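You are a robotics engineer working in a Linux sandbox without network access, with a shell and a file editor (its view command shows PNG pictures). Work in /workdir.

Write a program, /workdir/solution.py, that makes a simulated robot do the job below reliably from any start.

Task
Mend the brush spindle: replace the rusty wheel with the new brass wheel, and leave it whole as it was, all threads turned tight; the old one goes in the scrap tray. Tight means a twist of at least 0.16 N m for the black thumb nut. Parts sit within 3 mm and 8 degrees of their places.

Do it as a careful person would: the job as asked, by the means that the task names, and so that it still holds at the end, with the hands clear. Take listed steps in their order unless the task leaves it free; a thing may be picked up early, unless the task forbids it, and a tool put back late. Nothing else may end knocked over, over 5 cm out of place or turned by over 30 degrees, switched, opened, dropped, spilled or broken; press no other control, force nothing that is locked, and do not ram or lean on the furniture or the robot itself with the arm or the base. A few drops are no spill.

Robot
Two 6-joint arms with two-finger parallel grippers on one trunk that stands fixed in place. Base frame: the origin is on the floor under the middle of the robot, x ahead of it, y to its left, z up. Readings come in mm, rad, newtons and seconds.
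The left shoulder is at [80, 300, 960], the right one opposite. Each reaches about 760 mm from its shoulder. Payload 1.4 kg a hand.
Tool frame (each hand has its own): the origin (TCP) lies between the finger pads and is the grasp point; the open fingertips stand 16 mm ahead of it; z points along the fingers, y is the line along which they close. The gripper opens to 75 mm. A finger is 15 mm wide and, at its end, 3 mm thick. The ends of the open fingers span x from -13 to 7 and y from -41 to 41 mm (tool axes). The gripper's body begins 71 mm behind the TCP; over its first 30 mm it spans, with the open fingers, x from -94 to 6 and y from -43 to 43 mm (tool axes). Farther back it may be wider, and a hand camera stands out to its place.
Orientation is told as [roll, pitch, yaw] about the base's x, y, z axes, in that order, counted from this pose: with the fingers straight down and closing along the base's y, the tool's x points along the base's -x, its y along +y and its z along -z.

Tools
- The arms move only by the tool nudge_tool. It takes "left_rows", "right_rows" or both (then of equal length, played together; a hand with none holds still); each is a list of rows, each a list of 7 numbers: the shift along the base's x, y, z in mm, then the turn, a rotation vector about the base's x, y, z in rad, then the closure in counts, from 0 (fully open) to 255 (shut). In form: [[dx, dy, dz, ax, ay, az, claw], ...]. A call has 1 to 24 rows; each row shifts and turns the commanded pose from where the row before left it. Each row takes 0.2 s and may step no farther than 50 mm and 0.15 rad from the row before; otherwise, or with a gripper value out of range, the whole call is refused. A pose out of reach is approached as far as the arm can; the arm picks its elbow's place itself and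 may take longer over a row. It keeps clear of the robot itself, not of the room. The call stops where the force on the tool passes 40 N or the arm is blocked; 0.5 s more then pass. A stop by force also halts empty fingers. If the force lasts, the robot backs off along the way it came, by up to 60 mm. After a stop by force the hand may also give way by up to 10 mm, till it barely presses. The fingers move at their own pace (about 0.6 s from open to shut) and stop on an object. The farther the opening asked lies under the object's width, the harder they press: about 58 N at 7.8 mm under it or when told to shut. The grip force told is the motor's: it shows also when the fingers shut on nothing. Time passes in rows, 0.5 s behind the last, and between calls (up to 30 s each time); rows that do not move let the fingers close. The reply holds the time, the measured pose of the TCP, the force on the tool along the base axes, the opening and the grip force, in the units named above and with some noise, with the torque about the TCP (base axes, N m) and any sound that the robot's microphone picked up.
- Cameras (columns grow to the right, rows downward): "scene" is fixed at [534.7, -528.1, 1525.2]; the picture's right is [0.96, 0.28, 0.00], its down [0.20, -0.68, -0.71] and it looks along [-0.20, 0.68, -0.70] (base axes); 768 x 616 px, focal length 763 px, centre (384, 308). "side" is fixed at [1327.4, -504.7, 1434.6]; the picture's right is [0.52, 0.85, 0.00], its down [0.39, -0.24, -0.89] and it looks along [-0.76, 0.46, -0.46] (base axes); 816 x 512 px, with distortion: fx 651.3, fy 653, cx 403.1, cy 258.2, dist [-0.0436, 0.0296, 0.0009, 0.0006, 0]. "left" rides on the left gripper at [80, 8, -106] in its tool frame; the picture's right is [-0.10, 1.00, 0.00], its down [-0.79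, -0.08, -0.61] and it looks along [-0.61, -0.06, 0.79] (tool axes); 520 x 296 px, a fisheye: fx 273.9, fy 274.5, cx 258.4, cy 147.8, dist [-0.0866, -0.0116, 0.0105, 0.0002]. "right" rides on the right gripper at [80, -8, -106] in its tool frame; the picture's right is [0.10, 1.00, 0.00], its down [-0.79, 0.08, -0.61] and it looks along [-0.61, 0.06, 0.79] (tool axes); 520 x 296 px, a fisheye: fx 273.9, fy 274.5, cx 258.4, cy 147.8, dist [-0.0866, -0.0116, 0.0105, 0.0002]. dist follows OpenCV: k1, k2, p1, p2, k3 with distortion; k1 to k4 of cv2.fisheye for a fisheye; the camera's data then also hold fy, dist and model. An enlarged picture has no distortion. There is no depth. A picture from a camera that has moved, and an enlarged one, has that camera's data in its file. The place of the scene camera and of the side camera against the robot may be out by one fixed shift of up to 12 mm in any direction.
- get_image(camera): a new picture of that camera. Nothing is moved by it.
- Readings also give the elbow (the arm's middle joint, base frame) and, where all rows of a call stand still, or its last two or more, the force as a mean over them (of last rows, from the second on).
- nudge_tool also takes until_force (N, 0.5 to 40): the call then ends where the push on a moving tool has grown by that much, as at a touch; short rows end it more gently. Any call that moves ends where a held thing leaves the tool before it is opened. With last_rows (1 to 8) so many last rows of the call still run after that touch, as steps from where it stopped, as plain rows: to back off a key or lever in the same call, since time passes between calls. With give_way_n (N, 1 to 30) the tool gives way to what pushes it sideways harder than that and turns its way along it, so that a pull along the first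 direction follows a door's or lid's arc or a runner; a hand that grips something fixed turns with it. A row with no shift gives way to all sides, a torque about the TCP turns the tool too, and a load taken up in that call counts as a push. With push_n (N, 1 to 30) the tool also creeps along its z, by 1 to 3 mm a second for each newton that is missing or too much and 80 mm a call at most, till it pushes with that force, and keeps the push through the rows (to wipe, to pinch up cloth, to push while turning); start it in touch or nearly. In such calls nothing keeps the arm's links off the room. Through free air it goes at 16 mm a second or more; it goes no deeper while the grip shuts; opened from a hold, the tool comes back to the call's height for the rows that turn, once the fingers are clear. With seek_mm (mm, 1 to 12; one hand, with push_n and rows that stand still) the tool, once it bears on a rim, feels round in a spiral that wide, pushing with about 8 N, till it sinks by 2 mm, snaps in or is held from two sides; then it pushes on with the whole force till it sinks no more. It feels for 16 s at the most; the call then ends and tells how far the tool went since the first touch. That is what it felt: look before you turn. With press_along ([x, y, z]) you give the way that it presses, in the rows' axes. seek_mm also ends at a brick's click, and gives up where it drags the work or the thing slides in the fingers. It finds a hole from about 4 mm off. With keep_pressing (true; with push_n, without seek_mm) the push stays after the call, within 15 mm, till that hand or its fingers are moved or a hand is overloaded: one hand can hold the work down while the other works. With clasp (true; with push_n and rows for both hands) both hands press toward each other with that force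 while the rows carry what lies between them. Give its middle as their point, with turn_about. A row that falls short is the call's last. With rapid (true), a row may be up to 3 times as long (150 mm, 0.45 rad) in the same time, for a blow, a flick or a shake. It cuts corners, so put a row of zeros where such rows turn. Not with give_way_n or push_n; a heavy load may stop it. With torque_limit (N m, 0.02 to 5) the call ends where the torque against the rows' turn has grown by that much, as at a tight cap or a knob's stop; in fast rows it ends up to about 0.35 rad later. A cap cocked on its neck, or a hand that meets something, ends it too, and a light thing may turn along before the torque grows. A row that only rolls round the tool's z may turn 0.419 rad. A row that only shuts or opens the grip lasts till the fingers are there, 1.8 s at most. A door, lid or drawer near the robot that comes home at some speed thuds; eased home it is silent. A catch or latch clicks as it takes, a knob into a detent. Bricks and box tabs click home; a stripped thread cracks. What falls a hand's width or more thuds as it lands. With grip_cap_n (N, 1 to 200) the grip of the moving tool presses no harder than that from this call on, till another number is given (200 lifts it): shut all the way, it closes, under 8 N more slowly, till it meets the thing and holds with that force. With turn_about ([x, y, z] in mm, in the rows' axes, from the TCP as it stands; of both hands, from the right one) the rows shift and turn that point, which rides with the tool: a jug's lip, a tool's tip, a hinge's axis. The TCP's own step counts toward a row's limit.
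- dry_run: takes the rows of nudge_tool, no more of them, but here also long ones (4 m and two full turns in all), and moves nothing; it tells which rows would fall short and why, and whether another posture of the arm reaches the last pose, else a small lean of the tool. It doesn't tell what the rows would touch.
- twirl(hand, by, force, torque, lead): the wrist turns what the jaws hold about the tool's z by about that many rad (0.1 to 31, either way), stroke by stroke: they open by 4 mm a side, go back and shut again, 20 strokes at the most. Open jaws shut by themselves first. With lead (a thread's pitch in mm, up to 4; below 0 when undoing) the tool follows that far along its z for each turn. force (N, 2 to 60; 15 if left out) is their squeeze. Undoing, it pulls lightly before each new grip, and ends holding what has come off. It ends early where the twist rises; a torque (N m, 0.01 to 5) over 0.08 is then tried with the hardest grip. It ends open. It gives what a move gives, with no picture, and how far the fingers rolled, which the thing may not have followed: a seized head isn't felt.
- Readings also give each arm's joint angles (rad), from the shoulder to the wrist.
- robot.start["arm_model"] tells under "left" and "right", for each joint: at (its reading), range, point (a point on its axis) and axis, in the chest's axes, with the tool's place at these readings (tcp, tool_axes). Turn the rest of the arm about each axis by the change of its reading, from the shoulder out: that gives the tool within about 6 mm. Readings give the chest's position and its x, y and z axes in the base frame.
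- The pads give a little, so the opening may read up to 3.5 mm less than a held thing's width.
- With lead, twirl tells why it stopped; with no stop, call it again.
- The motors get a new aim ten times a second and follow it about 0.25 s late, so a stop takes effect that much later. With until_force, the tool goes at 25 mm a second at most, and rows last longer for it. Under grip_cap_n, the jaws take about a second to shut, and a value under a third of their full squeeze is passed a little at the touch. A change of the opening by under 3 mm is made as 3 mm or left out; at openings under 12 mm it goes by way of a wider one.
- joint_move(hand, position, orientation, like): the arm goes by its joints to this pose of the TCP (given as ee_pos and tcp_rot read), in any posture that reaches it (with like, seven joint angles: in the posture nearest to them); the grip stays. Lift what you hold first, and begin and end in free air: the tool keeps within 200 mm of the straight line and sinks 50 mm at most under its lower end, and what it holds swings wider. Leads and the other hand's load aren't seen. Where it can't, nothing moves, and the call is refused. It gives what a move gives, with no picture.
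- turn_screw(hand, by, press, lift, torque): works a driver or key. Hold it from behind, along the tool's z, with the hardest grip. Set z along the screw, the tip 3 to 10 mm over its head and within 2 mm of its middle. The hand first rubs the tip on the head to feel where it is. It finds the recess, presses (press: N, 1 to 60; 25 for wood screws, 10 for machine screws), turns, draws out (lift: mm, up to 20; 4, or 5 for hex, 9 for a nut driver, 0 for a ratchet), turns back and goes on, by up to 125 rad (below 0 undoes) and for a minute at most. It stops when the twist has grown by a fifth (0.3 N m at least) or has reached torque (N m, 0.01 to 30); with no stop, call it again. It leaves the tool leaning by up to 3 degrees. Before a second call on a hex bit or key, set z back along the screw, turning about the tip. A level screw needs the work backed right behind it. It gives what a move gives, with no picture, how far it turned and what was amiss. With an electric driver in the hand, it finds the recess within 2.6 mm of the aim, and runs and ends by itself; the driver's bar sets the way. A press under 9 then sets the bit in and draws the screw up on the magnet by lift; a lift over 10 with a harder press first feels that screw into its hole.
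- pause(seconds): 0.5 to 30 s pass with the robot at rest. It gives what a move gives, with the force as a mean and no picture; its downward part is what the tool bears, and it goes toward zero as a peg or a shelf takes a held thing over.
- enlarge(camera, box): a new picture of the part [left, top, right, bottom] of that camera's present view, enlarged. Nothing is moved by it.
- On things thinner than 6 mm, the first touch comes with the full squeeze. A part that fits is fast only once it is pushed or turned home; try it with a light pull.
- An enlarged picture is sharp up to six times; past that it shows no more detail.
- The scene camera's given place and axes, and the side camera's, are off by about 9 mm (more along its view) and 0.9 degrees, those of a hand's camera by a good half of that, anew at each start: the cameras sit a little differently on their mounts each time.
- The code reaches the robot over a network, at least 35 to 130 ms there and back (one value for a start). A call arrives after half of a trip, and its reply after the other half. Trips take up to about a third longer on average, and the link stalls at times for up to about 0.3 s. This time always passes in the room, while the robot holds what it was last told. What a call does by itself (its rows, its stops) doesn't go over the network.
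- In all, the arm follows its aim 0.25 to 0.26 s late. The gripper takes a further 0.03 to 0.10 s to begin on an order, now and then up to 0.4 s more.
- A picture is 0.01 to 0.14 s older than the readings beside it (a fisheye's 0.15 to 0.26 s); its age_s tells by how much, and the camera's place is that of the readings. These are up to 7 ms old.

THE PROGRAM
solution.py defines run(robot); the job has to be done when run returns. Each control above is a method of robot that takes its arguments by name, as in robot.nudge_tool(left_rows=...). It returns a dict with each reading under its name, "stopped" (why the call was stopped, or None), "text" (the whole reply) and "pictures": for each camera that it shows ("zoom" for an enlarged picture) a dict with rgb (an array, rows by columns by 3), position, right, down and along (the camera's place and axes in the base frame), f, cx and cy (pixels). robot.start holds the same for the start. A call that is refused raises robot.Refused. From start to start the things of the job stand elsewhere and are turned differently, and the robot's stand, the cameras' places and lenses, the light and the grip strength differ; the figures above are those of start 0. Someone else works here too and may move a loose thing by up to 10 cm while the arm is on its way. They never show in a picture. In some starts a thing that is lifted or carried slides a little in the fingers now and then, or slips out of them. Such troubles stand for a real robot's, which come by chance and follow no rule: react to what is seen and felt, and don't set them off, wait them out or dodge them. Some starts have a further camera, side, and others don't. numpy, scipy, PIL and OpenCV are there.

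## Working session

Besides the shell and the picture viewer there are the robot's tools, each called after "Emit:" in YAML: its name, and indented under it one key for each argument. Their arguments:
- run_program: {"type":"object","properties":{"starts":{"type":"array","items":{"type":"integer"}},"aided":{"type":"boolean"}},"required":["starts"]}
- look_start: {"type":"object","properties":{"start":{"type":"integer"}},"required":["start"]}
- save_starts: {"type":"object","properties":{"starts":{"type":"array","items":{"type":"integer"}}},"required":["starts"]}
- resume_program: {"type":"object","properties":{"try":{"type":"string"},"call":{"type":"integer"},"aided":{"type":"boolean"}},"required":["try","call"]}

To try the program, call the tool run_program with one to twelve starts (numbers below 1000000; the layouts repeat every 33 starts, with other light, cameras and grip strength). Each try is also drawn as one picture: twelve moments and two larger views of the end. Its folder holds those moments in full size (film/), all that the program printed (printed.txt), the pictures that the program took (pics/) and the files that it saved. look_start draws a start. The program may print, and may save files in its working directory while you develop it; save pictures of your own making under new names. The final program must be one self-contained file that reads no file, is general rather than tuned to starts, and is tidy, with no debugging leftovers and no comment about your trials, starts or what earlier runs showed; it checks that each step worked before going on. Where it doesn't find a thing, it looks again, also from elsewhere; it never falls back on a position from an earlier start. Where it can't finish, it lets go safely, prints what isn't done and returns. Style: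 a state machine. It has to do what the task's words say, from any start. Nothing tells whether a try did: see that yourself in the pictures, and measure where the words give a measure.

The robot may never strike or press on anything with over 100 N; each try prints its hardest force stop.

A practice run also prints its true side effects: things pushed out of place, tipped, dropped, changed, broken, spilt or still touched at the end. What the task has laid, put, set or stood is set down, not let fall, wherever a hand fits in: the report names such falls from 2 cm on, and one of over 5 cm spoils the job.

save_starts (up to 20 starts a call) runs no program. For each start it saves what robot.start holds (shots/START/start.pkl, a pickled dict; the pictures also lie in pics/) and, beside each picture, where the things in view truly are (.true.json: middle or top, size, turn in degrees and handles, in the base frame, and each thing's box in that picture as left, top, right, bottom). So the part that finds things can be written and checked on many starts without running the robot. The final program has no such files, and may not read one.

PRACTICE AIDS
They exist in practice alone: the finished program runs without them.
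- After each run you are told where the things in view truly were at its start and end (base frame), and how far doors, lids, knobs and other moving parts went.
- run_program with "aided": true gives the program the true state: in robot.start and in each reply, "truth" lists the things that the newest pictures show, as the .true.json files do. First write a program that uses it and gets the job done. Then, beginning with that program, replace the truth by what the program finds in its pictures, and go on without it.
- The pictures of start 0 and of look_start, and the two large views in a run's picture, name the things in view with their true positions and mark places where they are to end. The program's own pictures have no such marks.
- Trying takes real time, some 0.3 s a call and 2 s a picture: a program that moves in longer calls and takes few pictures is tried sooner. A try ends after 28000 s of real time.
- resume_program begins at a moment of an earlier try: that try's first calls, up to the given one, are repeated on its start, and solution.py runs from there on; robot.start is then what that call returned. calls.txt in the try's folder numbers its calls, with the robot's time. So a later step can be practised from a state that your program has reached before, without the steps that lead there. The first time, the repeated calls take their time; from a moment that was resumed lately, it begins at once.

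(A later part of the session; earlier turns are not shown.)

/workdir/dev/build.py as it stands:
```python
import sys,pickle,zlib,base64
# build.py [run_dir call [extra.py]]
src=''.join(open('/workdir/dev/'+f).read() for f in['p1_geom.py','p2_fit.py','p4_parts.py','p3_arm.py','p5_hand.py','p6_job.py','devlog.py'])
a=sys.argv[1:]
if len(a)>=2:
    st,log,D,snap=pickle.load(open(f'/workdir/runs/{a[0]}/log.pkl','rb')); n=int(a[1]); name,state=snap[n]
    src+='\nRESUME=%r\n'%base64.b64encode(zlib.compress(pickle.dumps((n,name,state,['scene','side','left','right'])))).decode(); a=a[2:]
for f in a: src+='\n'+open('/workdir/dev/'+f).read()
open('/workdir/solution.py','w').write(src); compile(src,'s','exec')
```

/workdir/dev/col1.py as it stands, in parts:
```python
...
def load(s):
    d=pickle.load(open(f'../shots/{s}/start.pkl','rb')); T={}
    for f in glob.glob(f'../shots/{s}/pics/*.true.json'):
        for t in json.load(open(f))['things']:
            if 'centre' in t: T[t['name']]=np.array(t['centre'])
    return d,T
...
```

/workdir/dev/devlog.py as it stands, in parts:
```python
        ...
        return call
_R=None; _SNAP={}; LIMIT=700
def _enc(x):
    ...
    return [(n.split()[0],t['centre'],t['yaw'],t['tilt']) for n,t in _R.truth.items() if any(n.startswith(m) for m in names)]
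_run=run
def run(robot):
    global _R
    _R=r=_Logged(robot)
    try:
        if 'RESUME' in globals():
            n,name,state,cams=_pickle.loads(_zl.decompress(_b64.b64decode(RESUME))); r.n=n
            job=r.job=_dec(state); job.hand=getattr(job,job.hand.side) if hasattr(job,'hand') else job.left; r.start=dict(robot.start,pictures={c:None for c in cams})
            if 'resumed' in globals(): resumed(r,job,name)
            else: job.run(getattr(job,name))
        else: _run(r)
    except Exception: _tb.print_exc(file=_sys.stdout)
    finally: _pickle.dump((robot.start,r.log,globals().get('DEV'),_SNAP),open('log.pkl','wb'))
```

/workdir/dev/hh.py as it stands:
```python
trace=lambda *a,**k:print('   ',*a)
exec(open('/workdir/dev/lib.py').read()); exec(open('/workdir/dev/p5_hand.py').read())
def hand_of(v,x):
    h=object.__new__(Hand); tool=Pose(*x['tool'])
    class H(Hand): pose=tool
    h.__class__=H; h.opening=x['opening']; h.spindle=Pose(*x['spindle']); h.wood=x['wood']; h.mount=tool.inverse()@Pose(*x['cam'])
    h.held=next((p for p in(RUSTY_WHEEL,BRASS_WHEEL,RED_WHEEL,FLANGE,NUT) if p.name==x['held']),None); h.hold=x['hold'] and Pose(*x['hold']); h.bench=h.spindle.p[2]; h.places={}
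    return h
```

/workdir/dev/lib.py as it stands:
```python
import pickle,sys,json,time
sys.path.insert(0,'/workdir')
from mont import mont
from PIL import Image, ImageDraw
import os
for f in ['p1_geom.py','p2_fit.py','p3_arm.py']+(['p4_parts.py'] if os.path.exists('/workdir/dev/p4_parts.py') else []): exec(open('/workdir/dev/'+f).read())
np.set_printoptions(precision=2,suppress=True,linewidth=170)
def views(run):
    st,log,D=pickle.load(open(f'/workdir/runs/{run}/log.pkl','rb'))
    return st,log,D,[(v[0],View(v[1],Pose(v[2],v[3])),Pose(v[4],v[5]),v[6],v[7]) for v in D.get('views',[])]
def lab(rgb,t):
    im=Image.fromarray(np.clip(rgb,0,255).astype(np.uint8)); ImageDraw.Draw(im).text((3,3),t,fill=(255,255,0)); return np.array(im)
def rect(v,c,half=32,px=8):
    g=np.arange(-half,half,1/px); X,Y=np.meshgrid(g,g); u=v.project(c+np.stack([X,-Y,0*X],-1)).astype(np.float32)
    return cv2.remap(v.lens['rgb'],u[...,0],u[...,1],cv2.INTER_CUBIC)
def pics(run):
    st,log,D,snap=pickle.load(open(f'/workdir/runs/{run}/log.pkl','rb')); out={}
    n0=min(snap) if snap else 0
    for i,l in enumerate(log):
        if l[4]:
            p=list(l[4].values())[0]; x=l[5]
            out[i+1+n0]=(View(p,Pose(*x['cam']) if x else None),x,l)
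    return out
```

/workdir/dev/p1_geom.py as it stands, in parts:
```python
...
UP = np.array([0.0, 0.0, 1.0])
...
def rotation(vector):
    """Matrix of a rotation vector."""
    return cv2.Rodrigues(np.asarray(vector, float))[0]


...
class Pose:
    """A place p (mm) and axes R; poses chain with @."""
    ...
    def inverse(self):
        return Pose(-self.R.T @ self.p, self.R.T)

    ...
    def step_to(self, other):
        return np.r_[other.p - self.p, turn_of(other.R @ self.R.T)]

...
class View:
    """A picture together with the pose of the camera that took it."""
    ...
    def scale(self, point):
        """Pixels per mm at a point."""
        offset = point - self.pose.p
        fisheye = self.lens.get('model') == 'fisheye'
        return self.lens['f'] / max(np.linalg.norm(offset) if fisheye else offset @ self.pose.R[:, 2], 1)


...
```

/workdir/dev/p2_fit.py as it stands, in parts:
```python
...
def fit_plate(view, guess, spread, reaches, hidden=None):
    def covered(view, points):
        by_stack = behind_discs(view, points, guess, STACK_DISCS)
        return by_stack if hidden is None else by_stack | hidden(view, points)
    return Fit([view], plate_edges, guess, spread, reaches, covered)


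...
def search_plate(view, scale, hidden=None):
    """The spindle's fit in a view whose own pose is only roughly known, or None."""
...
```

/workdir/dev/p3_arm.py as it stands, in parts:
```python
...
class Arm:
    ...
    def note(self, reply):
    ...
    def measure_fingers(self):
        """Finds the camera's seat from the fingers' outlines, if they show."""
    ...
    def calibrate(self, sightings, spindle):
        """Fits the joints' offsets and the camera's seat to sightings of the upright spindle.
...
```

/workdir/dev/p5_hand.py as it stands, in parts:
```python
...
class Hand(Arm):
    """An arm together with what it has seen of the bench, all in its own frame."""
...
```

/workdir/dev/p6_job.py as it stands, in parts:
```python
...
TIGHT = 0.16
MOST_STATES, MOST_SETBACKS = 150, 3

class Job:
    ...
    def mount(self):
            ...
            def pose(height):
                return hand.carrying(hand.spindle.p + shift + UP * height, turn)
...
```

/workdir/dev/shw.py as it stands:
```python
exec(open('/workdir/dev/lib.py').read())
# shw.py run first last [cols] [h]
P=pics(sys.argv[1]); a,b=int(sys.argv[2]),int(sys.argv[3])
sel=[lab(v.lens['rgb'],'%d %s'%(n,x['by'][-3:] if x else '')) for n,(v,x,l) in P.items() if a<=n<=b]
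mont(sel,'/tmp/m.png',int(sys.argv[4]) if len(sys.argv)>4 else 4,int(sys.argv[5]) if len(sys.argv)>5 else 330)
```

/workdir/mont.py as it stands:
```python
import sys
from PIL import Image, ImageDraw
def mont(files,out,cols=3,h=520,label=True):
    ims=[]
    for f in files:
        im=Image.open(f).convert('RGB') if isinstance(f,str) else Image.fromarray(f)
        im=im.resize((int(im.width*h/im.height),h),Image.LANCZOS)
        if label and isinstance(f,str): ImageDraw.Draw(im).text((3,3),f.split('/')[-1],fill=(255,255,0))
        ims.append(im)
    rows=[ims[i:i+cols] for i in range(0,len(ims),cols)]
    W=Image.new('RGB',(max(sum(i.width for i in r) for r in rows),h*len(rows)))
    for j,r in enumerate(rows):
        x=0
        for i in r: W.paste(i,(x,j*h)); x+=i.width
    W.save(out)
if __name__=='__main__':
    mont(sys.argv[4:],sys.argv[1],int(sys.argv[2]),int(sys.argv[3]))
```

View /workdir/runs/014_start0/film.png

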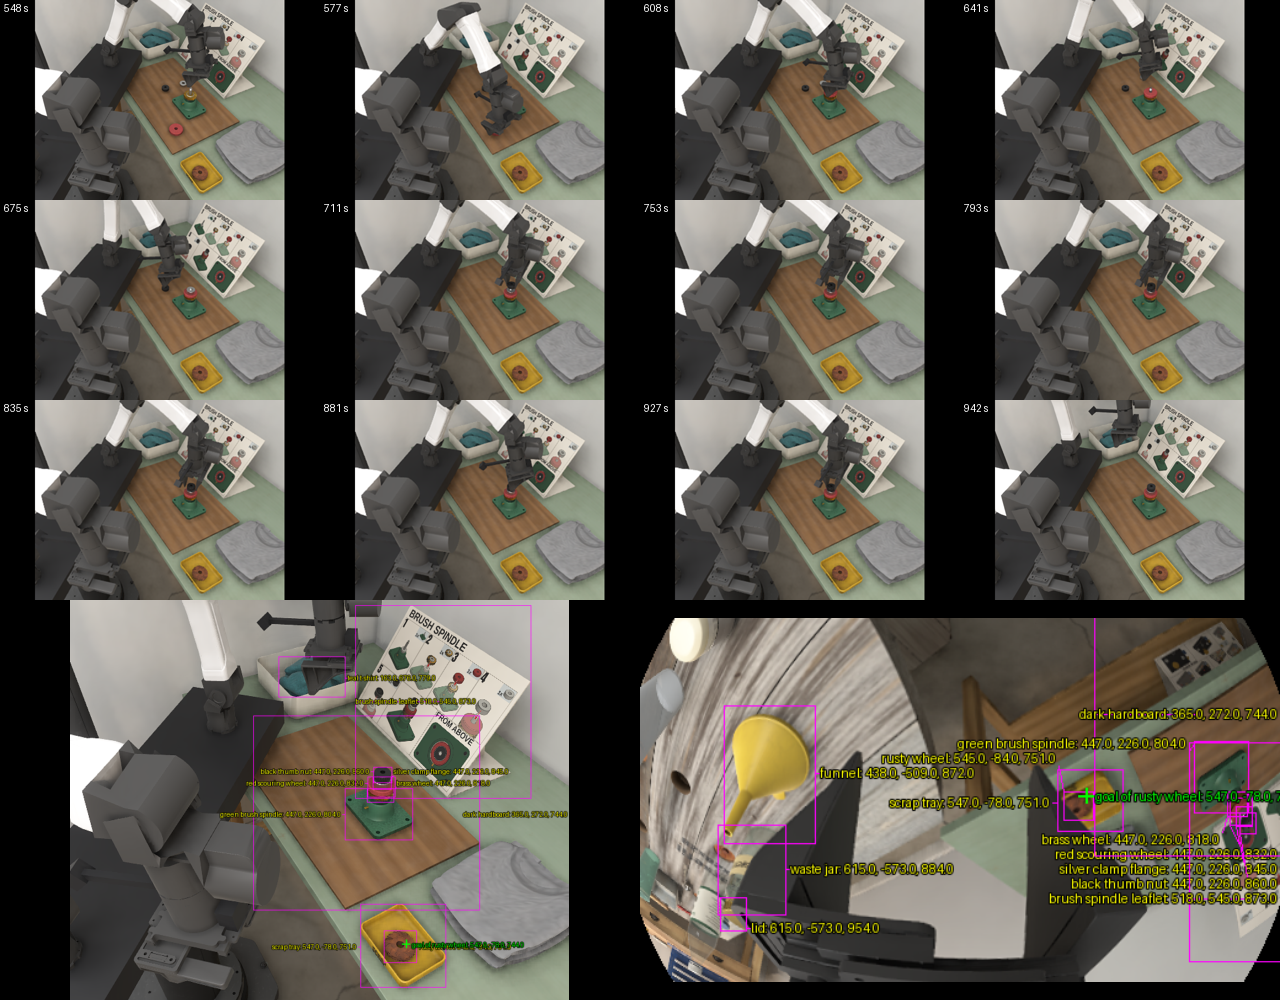

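```bash
cd /workdir/dev; python3 - <<'E'
exec(open('/workdir/dev/lib.py').read())
import glob
def seq(run):
    d=pickle.load(open(f'/workdir/runs/{run}/log.pkl','rb')); out=[]
    for l in d[1]:
        o=next((x for x in l if isinstance(x,dict) and 'truth' in x),None) if isinstance(l,tuple) else None
        if o:
            for t in o['truth']:
                if t['name']=='black thumb nut' and t['centre'][2]<869 and t['centre'][2]>850:
                    e=(int(t['yaw']),int(t['centre'][2]))
                    if not out or out[-1]!=e: out.append(e)
    return out
for r in sorted(os.listdir('/workdir/runs')):
    try: s=seq(r)
    except Exception as e: continue
    if len(s)>2: print(r,s[:60])
E
```

```text
007_start0 [(-45, 860), (-15, 861), (16, 861), (46, 861), (47, 861), (46, 861), (76, 861), (107, 861), (138, 861), (137, 861), (167, 861), (-162, 861), (-132, 862), (-102, 862), (-72, 862), (-41, 862), (-11, 862), (19, 862), (50, 862), (79, 862), (110, 863), (140, 863), (170, 863), (-159, 863), (-129, 863), (-100, 863), (-69, 863), (-38, 863)]
008_start0 [(-45, 860), (92, 861), (-131, 862), (6, 862), (7, 862), (6, 862), (143, 863), (-79, 863), (58, 864), (-166, 864), (-28, 865), (108, 866), (-114, 866), (23, 867), (25, 867), (162, 867), (-61, 868), (76, 868)]
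009_start0 [(-45, 860), (-44, 860), (-43, 860), (-42, 860), (-41, 860), (-40, 860), (-39, 860), (-34, 860), (-29, 860), (-23, 860), (-26, 860), (-31, 860), (-35, 860), (-40, 860), (-41, 860), (-43, 860), (-45, 860)]
010_start0 [(-45, 860), (122, 861), (-60, 862), (118, 863), (-64, 863), (114, 864), (-68, 865), (110, 866), (-73, 866), (104, 867), (-79, 868), (21, 862)]
014_start0 [(97, 868), (-83, 867), (-143, 867), (158, 867), (98, 866), (38, 866), (-22, 866), (-81, 866), (-141, 865), (159, 865), (99, 865), (40, 865), (-20, 865), (-80, 864), (-139, 864), (161, 864), (101, 864), (42, 863), (-18, 863), (-77, 863), (-136, 863), (165, 862), (105, 862), (46, 862), (-14, 862), (-73, 861), (-84, 861), (-96, 861), (-108, 861), (-120, 861), (-132, 861), (-144, 861), (-156, 861), (-168, 861), (-180, 861), (169, 861), (157, 861), (145, 861), (133, 861), (121, 861), (109, 861), (99, 860), (87, 860), (78, 860), (75, 860), (71, 860)]
```

```bash
cd /workdir/dev; sed -i 's/LIMIT=700/LIMIT=1400/' devlog.py; sed -i 's/MOST_STATES, MOST_SETBACKS = 150, 3/MOST_STATES, MOST_SETBACKS = 150, 5/' p6_job.py; python3 - <<'E'
def sub(f,a,b):
    s=open(f).read(); assert s.count(a)==1,(f,a,s.count(a)); open(f,'w').write(s.replace(a,b))
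# traces go to a file, so that the reply stays short
sub('devlog.py',"_run=run\n","""_run=run
_OUT=[]; _print=print
def print(*a,file=None):
    _OUT.append(' '.join(map(str,a)))
    if _OUT[-1].startswith(('Setback','Not done','The spindle')): _print(_R.n,_OUT[-1][:90])
""")
sub('devlog.py',"    except Exception: _tb.print_exc(file=_sys.stdout)\n    finally: ","    except Exception: print(_tb.format_exc()); _print(_OUT[-1][-200:])\n    finally: open('trace.txt','w').write('\\n'.join(_OUT)+'\\n'); ")
E
python3 build.py
```

```text
(no output)
```

Emit:
run_program:
  starts: [22,12,24,6,13,4]
  aided: true

```text
start 22: the program ran to its end; ended at 423 s after 411 calls; force stops 0; side effects: none; picture: runs/015_start22/film.png
truly, at the start (base frame, mm): brass wheel middle [446.0, 381.0, 756.0], turned 74.0 degrees; red scouring wheel middle [552.0, 262.0, 832.0], turned -45.0 degrees; silver clamp flange middle [552.0, 262.0, 845.0], turned -45.0 degrees; black thumb nut middle [552.0, 262.0, 860.0], turned -45.0 degrees; rusty wheel middle [552.0, 262.0, 818.0], turned -45.0 degrees; scrap tray top [681.0, -58.0, 744.0], turned -39.0 degrees; funnel middle [544.0, -474.0, 872.0], turned -5.0 degrees; dark hardboard middle [470.0, 308.0, 744.0], turned -45.0 degrees; green brush spindle middle [552.0, 262.0, 804.0], turned -45.0 degrees; scrap tray middle [681.0, -58.0, 751.0], turned -39.0 degrees; waste jar middle [721.0, -537.0, 884.0], turned -55.0 degrees; lid middle [721.0, -537.0, 954.0], turned -55.0 degrees
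truly, at the end (base frame, mm): brass wheel middle [446.0, 381.0, 756.0], turned 74.0 degrees; red scouring wheel middle [552.0, 262.0, 832.0], turned -45.0 degrees; silver clamp flange middle [552.0, 262.0, 845.0], turned -45.0 degrees; black thumb nut middle [552.0, 262.0, 860.0], turned -45.0 degrees; rusty wheel middle [552.0, 262.0, 818.0], turned -45.0 degrees; scrap tray top [681.0, -58.0, 744.0], turned -39.0 degrees; dark hardboard middle [470.0, 308.0, 744.0], turned -45.0 degrees; funnel middle [544.0, -474.0, 872.0], turned -5.0 degrees; green brush spindle middle [552.0, 262.0, 804.0], turned -45.0 degrees
69 Setback: the left arm cannot measure the spindle
137 Setback: the left arm cannot measure the spindle
205 Setback: the left arm cannot measure the spindle
273 Setback: the left arm cannot measure the spindle
341 Setback: the left arm cannot measure the spindle
409 Setback: the left arm cannot measure the spindle
411 Not done: lay the rusty wheel in the scrap tray, take the nut off, take the flange off, ta

start 12: the program ran to its end; ended at 624 s after 621 calls; force stops 0; side effects: none; picture: runs/015_start12/film.png
truly, at the start (base frame, mm): brass wheel middle [255.0, 343.0, 756.0], turned 57.0 degrees; red scouring wheel middle [375.0, 156.0, 832.0], turned -45.0 degrees; silver clamp flange middle [375.0, 156.0, 845.0], turned -45.0 degrees; black thumb nut middle [375.0, 156.0, 860.0], turned -45.0 degrees; rusty wheel middle [375.0, 156.0, 818.0], turned -45.0 degrees; scrap tray top [488.0, -153.0, 744.0], turned -53.0 degrees; dark hardboard middle [293.0, 202.0, 744.0], turned -45.0 degrees; green brush spindle middle [375.0, 156.0, 804.0], turned -45.0 degrees; brush spindle leaflet middle [526.0, 376.0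, 873.0], turned -44.0 degrees; scrap tray middle [488.0, -153.0, 751.0], turned -53.0 degrees; teal t-shirt middle [92.0, 605.0, 779.0], its own corners (two of the hem, then the upper outer ends) [[140.0, 595.0, 745.0], [86.0, 596.0, 745.0], [30.0, 706.0, 745.0], [96.0, 652.0, 745.0]], the middle of its top edge [84.0, 643.0, 802.0], 16% lying open; folded grey t-shirt middle [650.0, -5.0, 771.0], turned -44.0 degrees
truly, at the end (base frame, mm): brass wheel middle [229.0, 116.0, 756.0], turned -46.0 degrees; red scouring wheel middle [282.0, 239.0, 756.0], turned -36.0 degrees; silver clamp flange middle [351.0, 11.0, 755.0], turned -64.0 degrees; black thumb nut middle [340.0, 303.0, 758.0], turned 40.0 degrees; rusty wheel middle [483.0, -158.0, 751.0], turned -105.0 degrees; scrap tray top [488.0, -153.0, 744.0], turned -53.0 degrees; dark hardboard middle [293.0, 202.0, 744.0], turned -45.0 degrees; green brush spindle middle [375.0, 156.0, 804.0], turned -45.0 degrees; brush spindle leaflet middle [526.0, 376.0, 873.0], turned -44.0 degrees; funnel middle [368.0, -580.0, 872.0], turned -5.0 degrees; scrap tray middle [488.0, -153.0, 751.0], turned -53.0 degrees; teal t-shirt middle [92.0, 605.0, 779.0], its own corners (two of the hem, then the upper outer ends) [[140.0, 595.0, 745.0], [86.0, 596.0, 745.0], [30.0, 706.0, 745.0], [96.0, 652.0, 745.0]], the middle of its top edge [84.0, 643.0, 802.0], 16% lying open; lid middle [544.0, -643.0, 954.0], turned -55.0 degrees; white wash basket middle [78.0, 608.0, 777.0], turned -45.0 degrees
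448 Setback: the brass wheel has slid in the fingers
511 Setback: the brass wheel is not between the fingers
529 Setback: the brass wheel is not between the fingers
547 Setback: the brass wheel is not between the fingers
568 Setback: the brass wheel is not between the fingers
618 Setback: the brass wheel is not between the fingers
621 Not done: mount the brass wheel, mount the red wheel, mount the flange, mount the nut, tig

start 24: the program ran to its end; ended at 1048 s after 993 calls; force stops 0; side effects: none; picture: runs/015_start24/film.png
truly, at the start (base frame, mm): brass wheel middle [231.0, 243.0, 756.0], turned -50.0 degrees; red scouring wheel middle [375.0, 156.0, 832.0], turned -45.0 degrees; silver clamp flange middle [375.0, 156.0, 845.0], turned -45.0 degrees; black thumb nut middle [375.0, 156.0, 860.0], turned -45.0 degrees; rusty wheel middle [375.0, 156.0, 818.0], turned -45.0 degrees; scrap tray top [480.0, -151.0, 744.0], turned -52.0 degrees; dark hardboard middle [293.0, 202.0, 744.0], turned -45.0 degrees; green brush spindle middle [375.0, 156.0, 804.0], turned -45.0 degrees; brush spindle leaflet middle [544.0, 392.0, 873.0], turned -38.0 degrees; scrap tray middle [480.0, -151.0, 751.0], turned -52.0 degrees; folded grey t-shirt middle [650.0, -5.0, 771.0], turned -44.0 degrees
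truly, at the end (base frame, mm): brass wheel middle [377.0, 156.0, 818.0], turned -13.0 degrees; red scouring wheel middle [376.0, 156.0, 832.0], turned -44.0 degrees; silver clamp flange middle [376.0, 156.0, 845.0], turned -46.0 degrees; black thumb nut middle [377.0, 156.0, 860.0], turned -109.0 degrees; rusty wheel middle [475.0, -156.0, 751.0], turned -79.0 degrees; scrap tray top [480.0, -151.0, 744.0], turned -52.0 degrees; dark hardboard middle [293.0, 201.0, 744.0], turned -45.0 degrees; green brush spindle middle [377.0, 156.0, 804.0], turned -48.0 degrees; funnel middle [368.0, -580.0, 872.0], turned -5.0 degrees; brush spindle leaflet middle [544.0, 392.0, 873.0], turned -38.0 degrees; scrap tray middle [480.0, -151.0, 751.0], turned -52.0 degrees; teal t-shirt middle [92.0, 605.0, 779.0], its own corners (two of the hem, then the upper outer ends) [[140.0, 595.0, 745.0], [86.0, 596.0, 745.0], [30.0, 706.0, 745.0], [96.0, 652.0, 745.0]], the middle of its top edge [84.0, 643.0, 802.0], 16% lying open; lid middle [544.0, -643.0, 954.0], turned -55.0 degrees; white wash basket middle [78.0, 608.0, 777.0], turned -45.0 degrees
846 Setback: the nut is not on the shaft
951 Setback: the nut is not on its seat
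982 Setback: the spindle is not where it was
993 The spindle is mended and the rusty wheel lies in the scrap tray.

start 6: the program ran to its end; ended at 1025 s after 903 calls; force stops 0; side effects: none; picture: runs/015_start6/film.png
truly, at the start (base frame, mm): brass wheel middle [408.0, 274.0, 756.0], turned -26.0 degrees; red scouring wheel middle [481.0, 120.0, 832.0], turned -45.0 degrees; silver clamp flange middle [481.0, 120.0, 845.0], turned -45.0 degrees; black thumb nut middle [481.0, 120.0, 860.0], turned -45.0 degrees; rusty wheel middle [481.0, 120.0, 818.0], turned -45.0 degrees; scrap tray top [603.0, -200.0, 744.0], turned -41.0 degrees; dark hardboard middle [399.0, 166.0, 744.0], turned -45.0 degrees; green brush spindle middle [481.0, 120.0, 804.0], turned -45.0 degrees; brush spindle leaflet middle [598.0, 385.0, 873.0], turned -46.0 degrees; teal t-shirt middle [198.0, 570.0, 779.0], its own corners (two of the hem, then the upper outer ends) [[246.0, 559.0, 745.0], [192.0, 561.0, 745.0], [136.0, 670.0, 745.0], [202.0, 617.0, 745.0]], the middle of its top edge [190.0, 607.0, 802.0], 16% lying open; white wash basket middle [184.0, 573.0, 777.0], turned -45.0 degrees; scrap tray middle [603.0, -200.0, 751.0], turned -41.0 degrees
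truly, at the end (base frame, mm): brass wheel middle [482.0, 120.0, 818.0], turned -45.0 degrees; red scouring wheel middle [482.0, 120.0, 832.0], turned -40.0 degrees; silver clamp flange middle [482.0, 120.0, 845.0], turned -17.0 degrees; black thumb nut middle [482.0, 120.0, 860.0], turned 82.0 degrees; rusty wheel middle [603.0, -203.0, 751.0], turned -95.0 degrees; scrap tray top [603.0, -200.0, 744.0], turned -41.0 degrees; dark hardboard middle [400.0, 166.0, 744.0], turned -45.0 degrees; green brush spindle middle [482.0, 120.0, 804.0], turned -45.0 degrees; teal t-shirt middle [198.0, 570.0, 779.0], its own corners (two of the hem, then the upper outer ends) [[246.0, 559.0, 745.0], [192.0, 561.0, 745.0], [136.0, 670.0, 745.0], [202.0, 617.0, 745.0]], the middle of its top edge [190.0, 607.0, 802.0], 16% lying open; brush spindle leaflet middle [598.0, 385.0, 873.0], turned -46.0 degrees; white wash basket middle [184.0, 573.0, 777.0], turned -45.0 degrees; funnel middle [474.0, -615.0, 872.0], turned -5.0 degrees; scrap tray middle [603.0, -200.0, 751.0], turned -41.0 degrees
85 Setback: the nut is not on the shaft
128 Setback: the nut is not on the shaft
829 Setback: the nut is not on the shaft
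903 The spindle is mended and the rusty wheel lies in the scrap tray.

start 13: the program ran to its end; ended at 691 s after 644 calls; force stops 0; side effects: none; picture: runs/015_start13/film.png
truly, at the start (base frame, mm): brass wheel middle [410.0, 291.0, 756.0], turned 2.0 degrees; red scouring wheel middle [516.0, 156.0, 832.0], turned -45.0 degrees; silver clamp flange middle [516.0, 156.0, 845.0], turned -45.0 degrees; black thumb nut middle [516.0, 156.0, 860.0], turned -45.0 degrees; rusty wheel middle [516.0, 156.0, 818.0], turned -45.0 degrees; scrap tray top [625.0, -144.0, 744.0], turned -52.0 degrees; dark hardboard middle [435.0, 202.0, 744.0], turned -45.0 degrees; green brush spindle middle [516.0, 156.0, 804.0], turned -45.0 degrees; brush spindle leaflet middle [592.0, 466.0, 873.0], turned -42.0 degrees; teal t-shirt middle [233.0, 605.0, 779.0], its own corners (two of the hem, then the upper outer ends) [[282.0, 595.0, 745.0], [228.0, 596.0, 745.0], [172.0, 706.0, 745.0], [238.0, 652.0, 745.0]], the middle of its top edge [226.0, 643.0, 802.0], 16% lying open; white wash basket middle [219.0, 608.0, 777.0], turned -45.0 degrees
truly, at the end (base frame, mm): brass wheel middle [516.0, 156.0, 818.0], turned -15.0 degrees; red scouring wheel middle [516.0, 156.0, 832.0], turned -45.0 degrees; silver clamp flange middle [375.0, 110.0, 755.0], turned -60.0 degrees; black thumb nut middle [372.0, 189.0, 758.0], turned 17.0 degrees; rusty wheel middle [622.0, -146.0, 751.0], turned -81.0 degrees; scrap tray top [625.0, -144.0, 744.0], turned -52.0 degrees; dark hardboard middle [435.0, 202.0, 744.0], turned -45.0 degrees; green brush spindle middle [516.0, 156.0, 804.0], turned -45.0 degrees; brush spindle leaflet middle [592.0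, 466.0, 873.0], turned -42.0 degrees; teal t-shirt middle [233.0, 605.0, 779.0], its own corners (two of the hem, then the upper outer ends) [[282.0, 595.0, 745.0], [228.0, 596.0, 745.0], [172.0, 706.0, 745.0], [238.0, 652.0, 745.0]], the middle of its top edge [226.0, 643.0, 802.0], 16% lying open; funnel middle [509.0, -580.0, 872.0], turned -5.0 degrees; white wash basket middle [219.0, 608.0, 777.0], turned -45.0 degrees
202 Setback: the left arm does not reach
209 Setback: the left arm does not reach
241 Setback: the left arm does not reach
324 Setback: the left arm stopped short: stopped in row 5 (left hand): the held thing left the
563 Setback: the left arm does not reach
615 Setback: the left arm does not reach
644 Not done: mount the flange, mount the nut, tighten the nut

start 4: the program ran to its end; ended at 1092 s after 979 calls; force stops 0; side effects: none; picture: runs/015_start4/film.png
truly, at the start (base frame, mm): brass wheel middle [435.0, 366.0, 756.0], turned -26.0 degrees; red scouring wheel middle [516.0, 226.0, 832.0], turned -45.0 degrees; silver clamp flange middle [516.0, 226.0, 845.0], turned -45.0 degrees; black thumb nut middle [516.0, 226.0, 860.0], turned -45.0 degrees; rusty wheel middle [516.0, 226.0, 818.0], turned -45.0 degrees; scrap tray top [631.0, -83.0, 744.0], turned -32.0 degrees; dark hardboard middle [435.0, 272.0, 744.0], turned -45.0 degrees; green brush spindle middle [516.0, 226.0, 804.0], turned -45.0 degrees; scrap tray middle [631.0, -83.0, 751.0], turned -32.0 degrees; brush spindle leaflet middle [608.0, 537.0, 873.0], turned -37.0 degrees
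truly, at the end (base frame, mm): brass wheel middle [515.0, 226.0, 818.0], turned -45.0 degrees; red scouring wheel middle [516.0, 226.0, 832.0], turned -45.0 degrees; silver clamp flange middle [516.0, 226.0, 845.0], turned -44.0 degrees; black thumb nut middle [516.0, 226.0, 860.0], turned 77.0 degrees; rusty wheel middle [624.0, -88.0, 751.0], turned -99.0 degrees; scrap tray top [631.0, -83.0, 744.0], turned -32.0 degrees; dark hardboard middle [435.0, 272.0, 744.0], turned -45.0 degrees; funnel middle [509.0, -509.0, 872.0], turned -5.0 degrees; green brush spindle middle [516.0, 226.0, 804.0], turned -45.0 degrees; brush spindle leaflet middle [608.0, 537.0, 873.0], turned -37.0 degrees; teal t-shirt middle [233.0, 676.0, 779.0], its own corners (two of the hem, then the upper outer ends) [[282.0, 665.0, 745.0], [228.0, 667.0, 745.0], [172.0, 777.0, 745.0], [238.0, 723.0, 745.0]], the middle of its top edge [226.0, 713.0, 802.0], 16% lying open
119 Setback: the nut is not on the shaft
877 Setback: the nut is not on the shaft
979 The spindle is mended and the rusty wheel lies in the scrap tray.
```

```bash
cd /workdir/runs; for s in 13; do echo "#### $s"; grep -v " track " 015_start$s/trace.txt | cut -c1-175; done
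```

```text
#### 13
== 0 t=0 survey ['rusty', 'red', 'flange', 'nut'] None []
   27 learnt [505.78 163.57 747.08] [-0.    0.18  0.57  2.8   2.79  0.14] [ 3.37 -3.26 -5.26] [ 0.19 -0.24]
== 37 t=34 unscrew ['rusty', 'red', 'flange', 'nut'] None [([516.0, 156.0, 860.0], -45.0, 0)]
   50 stroke 101.73 -0.08 [ -0.14   1.   106.62]
   57 stroke 102.69 -0.03 [ -0.07   0.95 107.81]
   66 stroke 103.4 -0.02 [  0.07   0.9  108.19]
   75 stroke 104.13 0.0 [  0.64   1.15 109.3 ]
   85 stroke 104.88 -0.09 [ -0.12   0.75 110.73]
   99 stroke 105.66 -0.08 [ -0.59   0.72 109.92]
   107 stroke 106.39 -0.01 [  0.33   1.46 112.83]
   122 stroke 106.93 -0.01 [ -0.54   0.21 112.12]
   130 stroke 107.78 -0.01 [ -0.34   1.63 113.96]
   140 stroke 108.62 -0.02 [ -0.54   0.26 114.56]
   149 stroke 109.26 0.0 [ -4.41   0.77 113.89]
   151 pull 5.06 1.83 3.31
== 152 t=234 lift_off ['rusty', 'red', 'flange', 'nut'] nut [([513.0, 156.0, 874.0], 107.0, 1)]
   154 hold nut 48 21 [-0.11 -0.24  0.54] 1.1
== 155 t=237 park ['rusty', 'red', 'flange'] nut [([510.0, 157.0, 898.0], 108.0, 1)]
   161 hold nut 48 16 [ 0.33 -0.12 -0.19] 0.82
   179 put nut 0.78 [-0.12 -0.26  1.08]
== 181 t=260 take_off ['rusty', 'red', 'flange'] None [([516.0, 156.0, 845.0], -45.0, 0)]
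   185 on shaft flange 4.0 1.0
== 196 t=277 lift_off ['rusty', 'red', 'flange'] flange [([516.0, 156.0, 845.0], -45.0, 0)]
   198 hold flange 37 33 [0.28 0.01 0.22] 0.97
== 199 t=280 park ['rusty', 'red'] flange [([510.0, 158.0, 890.0], -45.0, 1)]
Setback: the left arm does not reach
== 202 t=281 recover ['rusty', 'red'] flange [([506.0, 159.0, 892.0], -45.0, 2)]
== 207 t=286 park ['rusty', 'red'] flange [([425.0, 184.0, 939.0], -45.0, 2)]
Setback: the left arm does not reach
== 209 t=286 recover ['rusty', 'red'] flange [([425.0, 184.0, 939.0], -45.0, 2)]
== 214 t=290 park ['rusty', 'red'] flange [([425.0, 184.0, 940.0], -45.0, 2)]
   220 hold flange 31 33 [-0.1   0.06  0.1 ] 2.45
   238 put flange 2.07 [ 1.66 -1.12  2.6 ]
== 240 t=312 take_off ['rusty', 'red'] None [([516.0, 156.0, 832.0], -45.0, 0)]
Setback: the left arm does not reach
== 241 t=314 recover ['rusty', 'red'] None [([516.0, 156.0, 832.0], -45.0, 0)]
   249 on shaft red wheel 4.0 1.0
== 249 t=322 take_off ['rusty', 'red'] None [([516.0, 156.0, 832.0], -45.0, 0)]
   252 on shaft red wheel 4.0 1.0
== 271 t=342 lift_off ['rusty', 'red'] red wheel [([516.0, 156.0, 833.0], -45.0, 0)]
   273 hold red wheel 46 30 [-0.   -0.02  0.76] 0.69
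== 274 t=345 park ['rusty'] red wheel [([511.0, 158.0, 892.0], -45.0, 1)]
   280 hold red wheel 48 29 [-0.19 -0.    0.03] 0.95
   299 put red wheel -1.06 [ 3.89  0.54 -0.84]
== 301 t=368 take_off ['rusty'] None [([516.0, 156.0, 818.0], -45.0, 0)]
   305 on shaft rusty wheel 4.0 1.0
== 317 t=387 lift_off ['rusty'] rusty wheel [([516.0, 156.0, 818.0], -45.0, 0)]
   319 hold rusty wheel 48 0 [-2.95  0.95 -0.01] 1.45
== 320 t=391 park [] rusty wheel [([509.0, 158.0, 893.0], -45.0, 1)]
   !! stopped 324 stopped in row 5 (left hand): the held thing left the tool; the commanded pose is now the measured one
   !! sound 324 thud
Setback: the left arm stopped short: stopped in row 5 (left hand): the held thing left the tool; the commanded pose is now the measured one
== 324 t=395 recover [] rusty wheel [([424.0, 143.0, 762.0], -46.0, 14)]
   333 on shaft rusty wheel 50.0 0.0
== 337 t=406 take_scrap [] None [([424.0, 143.0, 762.0], -46.0, 14)]
   353 learnt [517.64 157.72 750.31] [ 0.02 -0.15  0.25 -0.66 -0.27 -0.73] [ 4.04 -3.1  -2.39] [ 0.21 -0.3 ]
   356 tray score 0.92 [ 619.64 -142.28  748.31]
   359 tray score 0.95 [ 622.64 -145.28  748.31]
   390 touch rusty wheel 1.1 [-1.7  -1.18 -0.07]
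   394 hold rusty wheel 48 0 [-0.59 -0.64 -1.  ] 1.09
== 394 t=462 lay_in_tray [] rusty wheel [([397.0, 93.0, 788.0], -47.0, 1)]
   398 tray score 0.86 [ 622.64 -145.28  748.31]
   400 hold rusty wheel 44 0 [-0.16 -0.08  0.01] 2.15
   419 put rusty wheel -1.68 [ 2.58  1.23 -0.23]
== 421 t=488 check_scrap [] None [([622.0, -146.0, 751.0], -81.0, 0)]
   426 tray score 0.95 [ 622.64 -145.28  748.31]
   427 scrap [ 622.64 -145.28  745.31] [ 621.71 -145.8   745.28]
== 427 t=492 fetch [] None [([410.0, 291.0, 756.0], 2.0, 0)]
   454 touch brass wheel 1.18 [-1.15 -1.23 -0.16]
   458 hold brass wheel 43 48 [-0.72  0.07 -1.34] 1.3
== 458 t=523 mount [] brass wheel [([407.0, 293.0, 793.0], 2.0, 1)]
   462 hold brass wheel 40 48 [ 0.06 -0.05 -0.13] 0.06
   473 over [0.69 0.26 0.14]
   495 down brass wheel -1.7 [0.64 0.28 0.36] 2.53
   498 on shaft brass wheel 4.0 0.71
== 498 t=560 fetch ['brass'] None [([505.0, 303.0, 756.0], -26.0, 0)]
   521 touch red wheel 0.55 [-1.28 -1.38 -0.2 ]
   525 hold red wheel 48 28 [-0.08  0.   -1.08] 0.55
== 525 t=584 mount ['brass'] red wheel [([503.0, 304.0, 792.0], -26.0, 0)]
   529 hold red wheel 48 30 [0.1  0.02 0.06] 0.88
   541 over [ 0.84 -0.11  1.41]
   558 down red wheel -1.0 [ 0.05 -0.71  0.11] 3.41
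   561 on shaft red wheel 4.0 1.0
== 561 t=616 fetch ['brass', 'red'] None [([508.0, 8.0, 755.0], -61.0, 0)]
Setback: the left arm does not reach
== 563 t=618 recover ['brass', 'red'] None [([508.0, 8.0, 755.0], -61.0, 0)]
   571 on shaft flange 22.0 0.15
== 575 t=627 fetch ['brass', 'red'] None [([508.0, 8.0, 755.0], -61.0, 0)]
   599 touch flange 2.6 [-2.48  0.41 -0.17]
   611 touch flange 2.48 [-1.18 -0.2  -0.13]
   615 hold flange 35 33 [ 0.86 -0.55 -0.37] 0.9
== 615 t=663 mount ['brass', 'red'] flange [([504.0, 11.0, 785.0], -61.0, 1)]
Setback: the left arm does not reach
   624 hold flange 34 33 [ 0.26 -0.19 -0.23] 1.36
   641 put flange 1.15 [0.45 0.4  1.48]
Not done: mount the flange, mount the nut, tighten the nut
```

```bash
cd /workdir/runs; echo "#### 12"; grep -v " track \|stroke" 015_start12/trace.txt | tail -42 | cut -c1-175; cd ../dev; python3 shw.py 015_start22 1 30 5 260
```

```text
#### 12
   363 hold rusty wheel 48 0 [-0.07 -0.05  0.03] 0.55
   383 put rusty wheel -3.07 [ 0.85  0.13 -3.06]
== 385 t=436 check_scrap [] None [([483.0, -158.0, 751.0], -105.0, 0)]
   390 tray score 0.94 [ 484.33 -156.26  746.67]
   391 scrap [ 484.33 -156.26  743.67] [ 481.54 -159.47  743.67]
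== 391 t=440 fetch [] None [([255.0, 343.0, 756.0], 57.0, 0)]
   426 touch brass wheel 2.63 [-0.66 -4.21 -0.67]
   440 touch brass wheel 2.22 [2.43 1.   0.  ]
   444 hold brass wheel 45 37 [ 1.68  2.79 -2.07] 2.25
== 444 t=479 mount [] brass wheel [([252.0, 343.0, 808.0], 57.0, 0)]
   448 hold brass wheel 43 48 [ 2.99 -1.29 -2.26] 0.77
Setback: the brass wheel has slid in the fingers
== 448 t=485 recover [] brass wheel [([373.0, 155.0, 907.0], -23.0, 1)]
== 453 t=489 park [] brass wheel [([299.0, 187.0, 950.0], -24.0, 1)]
   459 hold brass wheel 38 48 [ 0.65 -0.69 -0.62] 1.35
   479 put brass wheel 0.92 [-0.96  2.53  1.69]
== 481 t=511 fetch [] None [([229.0, 116.0, 756.0], -46.0, 0)]
   504 touch brass wheel 12.69 [-8.79  9.76 -0.5 ]
   511 touch brass wheel 33.39 None
Setback: the brass wheel is not between the fingers
== 511 t=532 recover [] None [([229.0, 116.0, 756.0], -46.0, 0)]
   519 on shaft brass wheel 50.0 0.0
== 523 t=542 fetch [] None [([229.0, 116.0, 756.0], -46.0, 0)]
   529 touch brass wheel 62.96 None
Setback: the brass wheel is not between the fingers
== 529 t=547 recover [] None [([229.0, 116.0, 756.0], -46.0, 0)]
   537 on shaft brass wheel 50.0 0.0
== 541 t=557 fetch [] None [([229.0, 116.0, 756.0], -46.0, 0)]
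   547 touch brass wheel 62.37 None
Setback: the brass wheel is not between the fingers
== 547 t=562 recover [] None [([229.0, 116.0, 756.0], -46.0, 0)]
   555 on shaft brass wheel 50.0 0.0
== 559 t=572 fetch [] None [([229.0, 116.0, 756.0], -46.0, 0)]
   568 touch brass wheel 52.03 None
Setback: the brass wheel is not between the fingers
== 568 t=580 recover [] None [([229.0, 116.0, 756.0], -46.0, 0)]
   576 on shaft brass wheel 50.0 0.0
== 580 t=589 fetch [] None [([229.0, 116.0, 756.0], -46.0, 0)]
   603 touch brass wheel 11.3 [-8.87  7.77 -0.17]
   618 touch brass wheel 13.69 None
Setback: the brass wheel is not between the fingers
Not done: mount the brass wheel, mount the red wheel, mount the flange, mount the nut, tighten the nut
```

View /tmp/m.png

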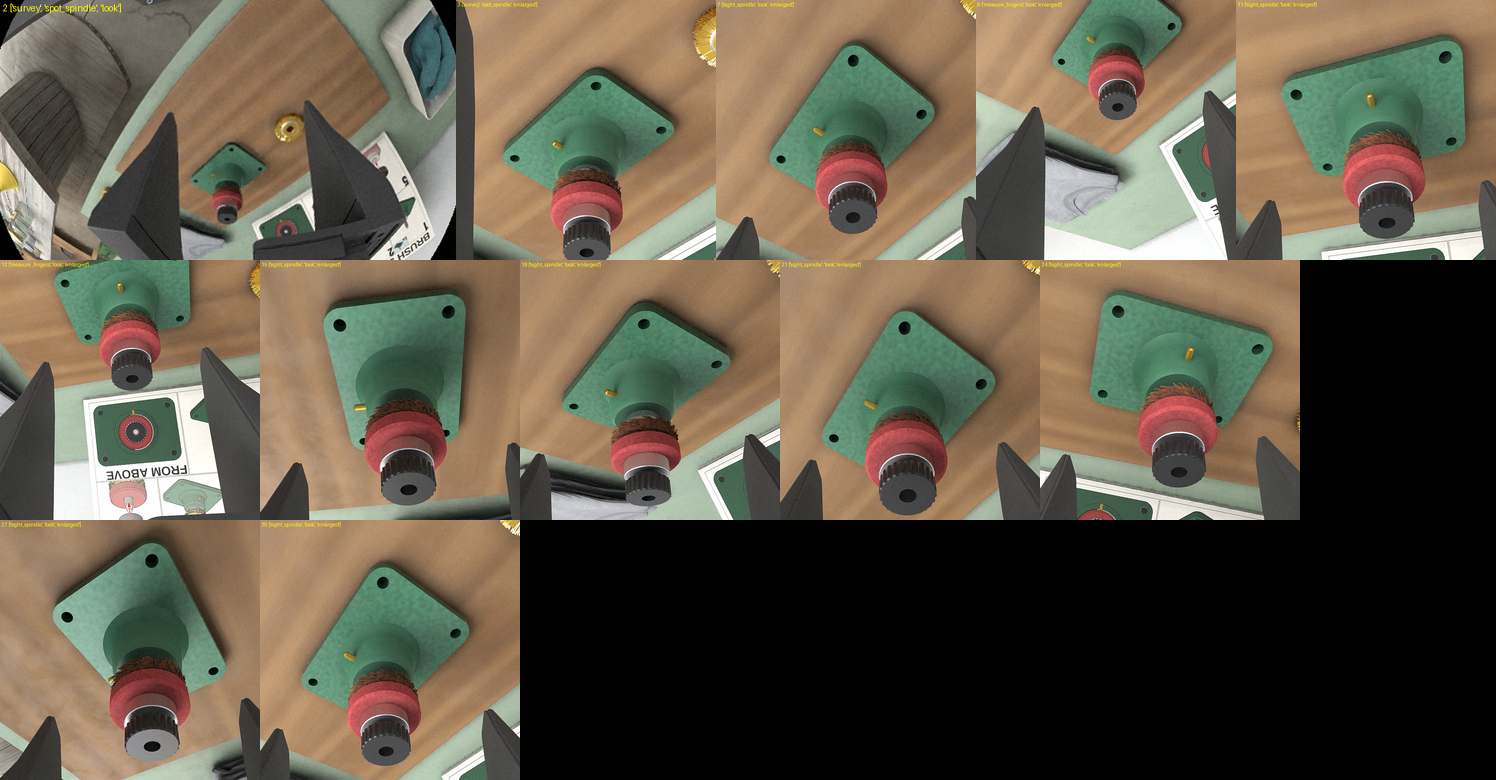

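```bash
cd /workdir/dev; cat >> hh.py <<'E'
def load(run): return pickle.load(open(f'/workdir/runs/{run}/log.pkl','rb'))
def calls(run,a,b,side='left',who=None):
    st,log,D,snap=load(run); n0=min(snap)
    for i,l in enumerate(log):
        n=i+1+n0
        if a<=n<=b:
            o=l[3]
            if l[0]=='nudge_tool':
                r=np.array(l[2].get(side+'_rows',[[0]*7])); T=[(t['centre'],t['yaw'],t['tilt']) for t in o.get('truth',[]) if who and who in t['name'] and 'centre' in t]
                print(n,len(r),r.sum(0)[:6],'->',o[side+'_ee_pos'],np.degrees(o[side+'_tcp_rot']).round(0),'F',o[side+'_ft_force'],'op',o[side+'_opening'],o.get('stopped') or '',T[:1] or '')
            else: print(n,l[0],o['text'][:150] if l[0]=='dry_run' else '')
E
python3 - <<'E'
exec(open('/workdir/dev/hh.py').read())
calls('015_start12',482,488); print('..'); calls('015_start12',499,511);print(); calls('015_start12',524,529)
st,log,D,snap=load('015_start12')
print(log[526][3]['text']); print(log[503-1][3]['text'])
E
```

```text
482 1 [0. 0. 0. 0. 0. 0.] -> [230.6, 133.5, 829.0] [  2.  -9. -51.] F [-1.5, 0.6, -0.9] op 71.9  
483 dry_run every row is in reach
484 3 [ 3.67 -3.48 -9.57 -0.02 -0.01  0.01] -> [236.0, 128.6, 821.5] [  2. -10. -50.] F [0.2, 0.4, 1.2] op 71.9  
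485 enlarge 
486 1 [ 0.  0. -3.  0. -0. -0.] -> [235.3, 129.3, 818.7] [  2. -10. -51.] F [0.3, -0.6, 1.1] op 71.9  
487 1 [ 0.  0. -3.  0. -0. -0.] -> [235.4, 129.2, 816.0] [  2. -10. -51.] F [-1.1, 1.9, 0.9] op 71.9  
488 1 [ 0.  0. -3.  0.  0. -0.] -> [235.6, 128.8, 812.0] [  2. -10. -51.] F [0.1, -0.1, 1.1] op 71.9  
..
499 1 [ 0.  0. -3. -0.  0.  0.] -> [235.8, 129.8, 779.4] [  2. -10. -51.] F [-0.5, 0.8, -0.4] op 71.9  
500 1 [ 0.  0. -3. -0. -0. -0.] -> [235.8, 129.1, 777.0] [  2. -10. -51.] F [0.5, 0.9, 0.6] op 71.9  
501 1 [ 0.  0. -3. -0. -0.  0.] -> [235.8, 129.7, 773.8] [  2. -10. -51.] F [-0.2, -0.3, 0.5] op 71.9  
502 1 [ 0.  0. -3. -0. -0. -0.] -> [235.7, 128.7, 773.0] [  2. -10. -51.] F [2.1, -0.3, 9.0] op 71.9  
503 1 [0.   0.   7.48 0.   0.   0.  ] -> [234.4, 130.0, 777.0] [  2. -10. -51.] F [3.1, -1.6, -1.4] op 71.9  
504 enlarge 
505 4 [-0.51 -0.27 27.82  0.    0.    0.  ] -> [233.7, 129.4, 802.1] [  2. -10. -50.] F [0.0, -0.7, -0.3] op 71.9  
506 1 [-4.67  6.08 -3.   -0.   -0.   -0.  ] -> [229.9, 134.1, 800.1] [  2. -10. -50.] F [1.4, -1.2, -1.3] op 71.9  
507 1 [-2.43  3.27 -3.   -0.   -0.   -0.  ] -> [226.2, 138.1, 797.4] [  2. -10. -50.] F [0.6, -1.9, 0.0] op 71.9  
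508 1 [-0.24  0.89 -3.   -0.   -0.   -0.  ] -> [227.0, 138.1, 796.5] [  2. -10. -51.] F [0.7, -1.8, -0.5] op 71.9  
509 1 [ 0.  0. -3.  0. -0. -0.] -> [227.7, 138.1, 794.9] [  2. -11. -50.] F [1.9, -1.7, 0.0] op 71.9  
510 1 [0.   0.   6.08 0.   0.   0.  ] -> [227.3, 139.5, 797.4] [  2. -10. -50.] F [0.7, -0.6, -1.9] op 71.9  
511 enlarge 

524 1 [0. 0. 0. 0. 0. 0.] -> [192.1, 174.5, 949.9] [  1.  -6. -50.] F [-0.1, 0.9, 0.2] op 70.8  
525 dry_run every row is in reach
526 8 [  43.97  -42.69 -127.11   -0.06   -0.06    0.01] -> [230.9, 130.5, 824.1] [  2. -10. -50.] F [-0.3, -0.2, 0.5] op 70.8  
527 enlarge 
528 1 [0.   0.   7.56 0.   0.   0.  ] -> [229.9, 132.9, 826.9] [  2.  -9. -50.] F [-1.6, 1.6, -1.3] op 70.8  
529 enlarge 
3.17 times; it has an f, cx and cy of its own
t: 527.0
left_ee_pos: [234.4, 130.0, 777.0]
left_tcp_rot: [0.034, -0.176, -0.885]
left_ft_force: [3.1, -1.6, -1.4]
left_moment: [0.01, 0.08, -0.06]
left_opening: 71.9
left_gripper_force: 0.1
left_joint angles: [0.801, 0.246, 0.0, 2.449, 0.269, 1.59, -0.084]
left_elbow: [118.9, 240.3, 1216.1]
right_ee_pos: [278.0, -300.3, 1002.0]
right_tcp_rot: [-0.014, -0.086, -0.023]
right_ft_force: [0.5, -0.4, 0.4]
right_moment: [0.01, -0.03, -0.03]
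right_opening: 74.8
right_gripper_force: 0.1
right_joint angles: [0.005, -0.113, 0.0, 1.834, 1.335, 1.587, 0.028]
right_elbow: [50.0, -300.1, 1222.0]
left joints allow a turn about the tool's z of: [0.524, -2.269]
chest position: [0.1, -0.1, 960.0]
chest axes: [[1.0, 0.0, 0.0], [0.0, 1.0, 0.0], [0.0, 0.0, 1.0]]
```

```bash
cd /workdir/dev; cat > cal.py <<'E'
exec(open('/workdir/dev/hh.py').read())
class R: pass
def sightings(run,side='left',upto=10**9,maxn=7):
    st,log,D,snap=load(run); r=R(); r.start=st; h=Hand(r,side); S=[]; F=[]
    for i,l in enumerate(log[:upto]):
        if side+'_ee_pos' in l[3]: h.note(l[3])
        x=l[5]
        if x and l[2]['camera']==side and 'learn' in x['by']:
            v=View(list(l[4].values())[0],Pose(*x['cam'])); g=hand_of(v,x)
            if 'measure_fingers' in x['by']:
                h.look=lambda *a,v=v:View(v.lens,h.pose@h.mount); n=len(h.finger_matches); h.measure_fingers(); F.append(len(h.finger_matches)-n)
            elif len(S)<maxn:
                fit=fit_plate(v,g.spindle,[4,4,4,.02,.02,.02],(4,2,1,.7),g.hidden)
                if fit.share<.7 or fit.count<65: fit=search_plate(v,v.scale(g.spindle.p),g.hidden)
                if fit is None: print('nofit',i+1); continue
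                p=fit.pose
                if S and np.cos(p.yaw-S[0][2].yaw)<0: p=p@Pose(R=rotation(UP*np.pi))
                S.append((h.angles,v.pose.inverse()@p,p,fit.count,fit.share))
            else: break
    return h,S,F
if __name__=='__main__':
  for run in sys.argv[1:]:
    h,S,F=sightings(run)
    pl=h.calibrate([s[:2] for s in S],S[-1][2]); print(run,'fingers',F,'ok',pl is not None,np.degrees(h.offsets),h.told_mount.step_to(h.mount))
    if pl is not None:
      for s in S:
        e=(h.chain.pose(s[0]+h.offsets)@h.mount@s[1]@Pose(UP*70)).step_to(pl@Pose(UP*70)); print('   ',e[:3],np.degrees(e[3:]),s[3],round(s[4],2))
E
python3 cal.py 015_start22 015_start12 015_start24
```

```text
015_start22 fingers [1, 1] ok False [0. 0. 0. 0. 0. 0.] [-3.4  -7.06  9.24 -0.    0.    0.  ]
015_start12 fingers [1, 1] ok True [-0.   -0.29 -0.82 -3.42 -1.    4.86] [-4.15 -1.85  2.51 -0.    0.   -0.  ]
    [ 0.1  -0.14  0.34] [-0.08  0.07  0.02] 99 1.0
    [0.03 0.42 0.02] [0.07 0.17 0.06] 106 1.0
    [-0.1  -0.15 -0.02] [ 0.09 -0.05 -0.1 ] 97 1.0
    [-0.4   0.33 -0.08] [-0.06 -0.03  0.01] 102 1.0
    [ 0.05 -0.78 -0.  ] [-0.04 -0.13 -0.07] 120 1.0
    [ 0.21  0.58 -0.33] [-0.05 -0.05  0.15] 153 1.0
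    [ 0.09 -0.28  0.07] [ 0.14  0.01 -0.08] 101 1.0
015_start24 fingers [1, 1] ok True [-0.   -0.33 -1.23 -0.89  0.26  3.25] [  2.84   2.19 -13.11  -0.    -0.     0.  ]
    [-0.11  0.07  0.32] [0.   0.03 0.07] 98 1.0
    [-0.11 -0.27 -0.21] [ 0.24 -0.04 -0.03] 106 1.0
    [-0.05  0.05  0.84] [ 0.04 -0.09  0.03] 97 1.0
    [-0.86 -0.42 -0.23] [-0.17  0.18 -0.23] 101 1.0
    [ 0.34 -0.27 -0.06] [ 0.07 -0.05 -0.02] 121 1.0
    [ 0.52  0.89 -1.01] [ 0.03 -0.12  0.2 ] 154 1.0
    [0.18 0.05 0.27] [ 0.12 -0.06 -0.03] 102 1.0
```

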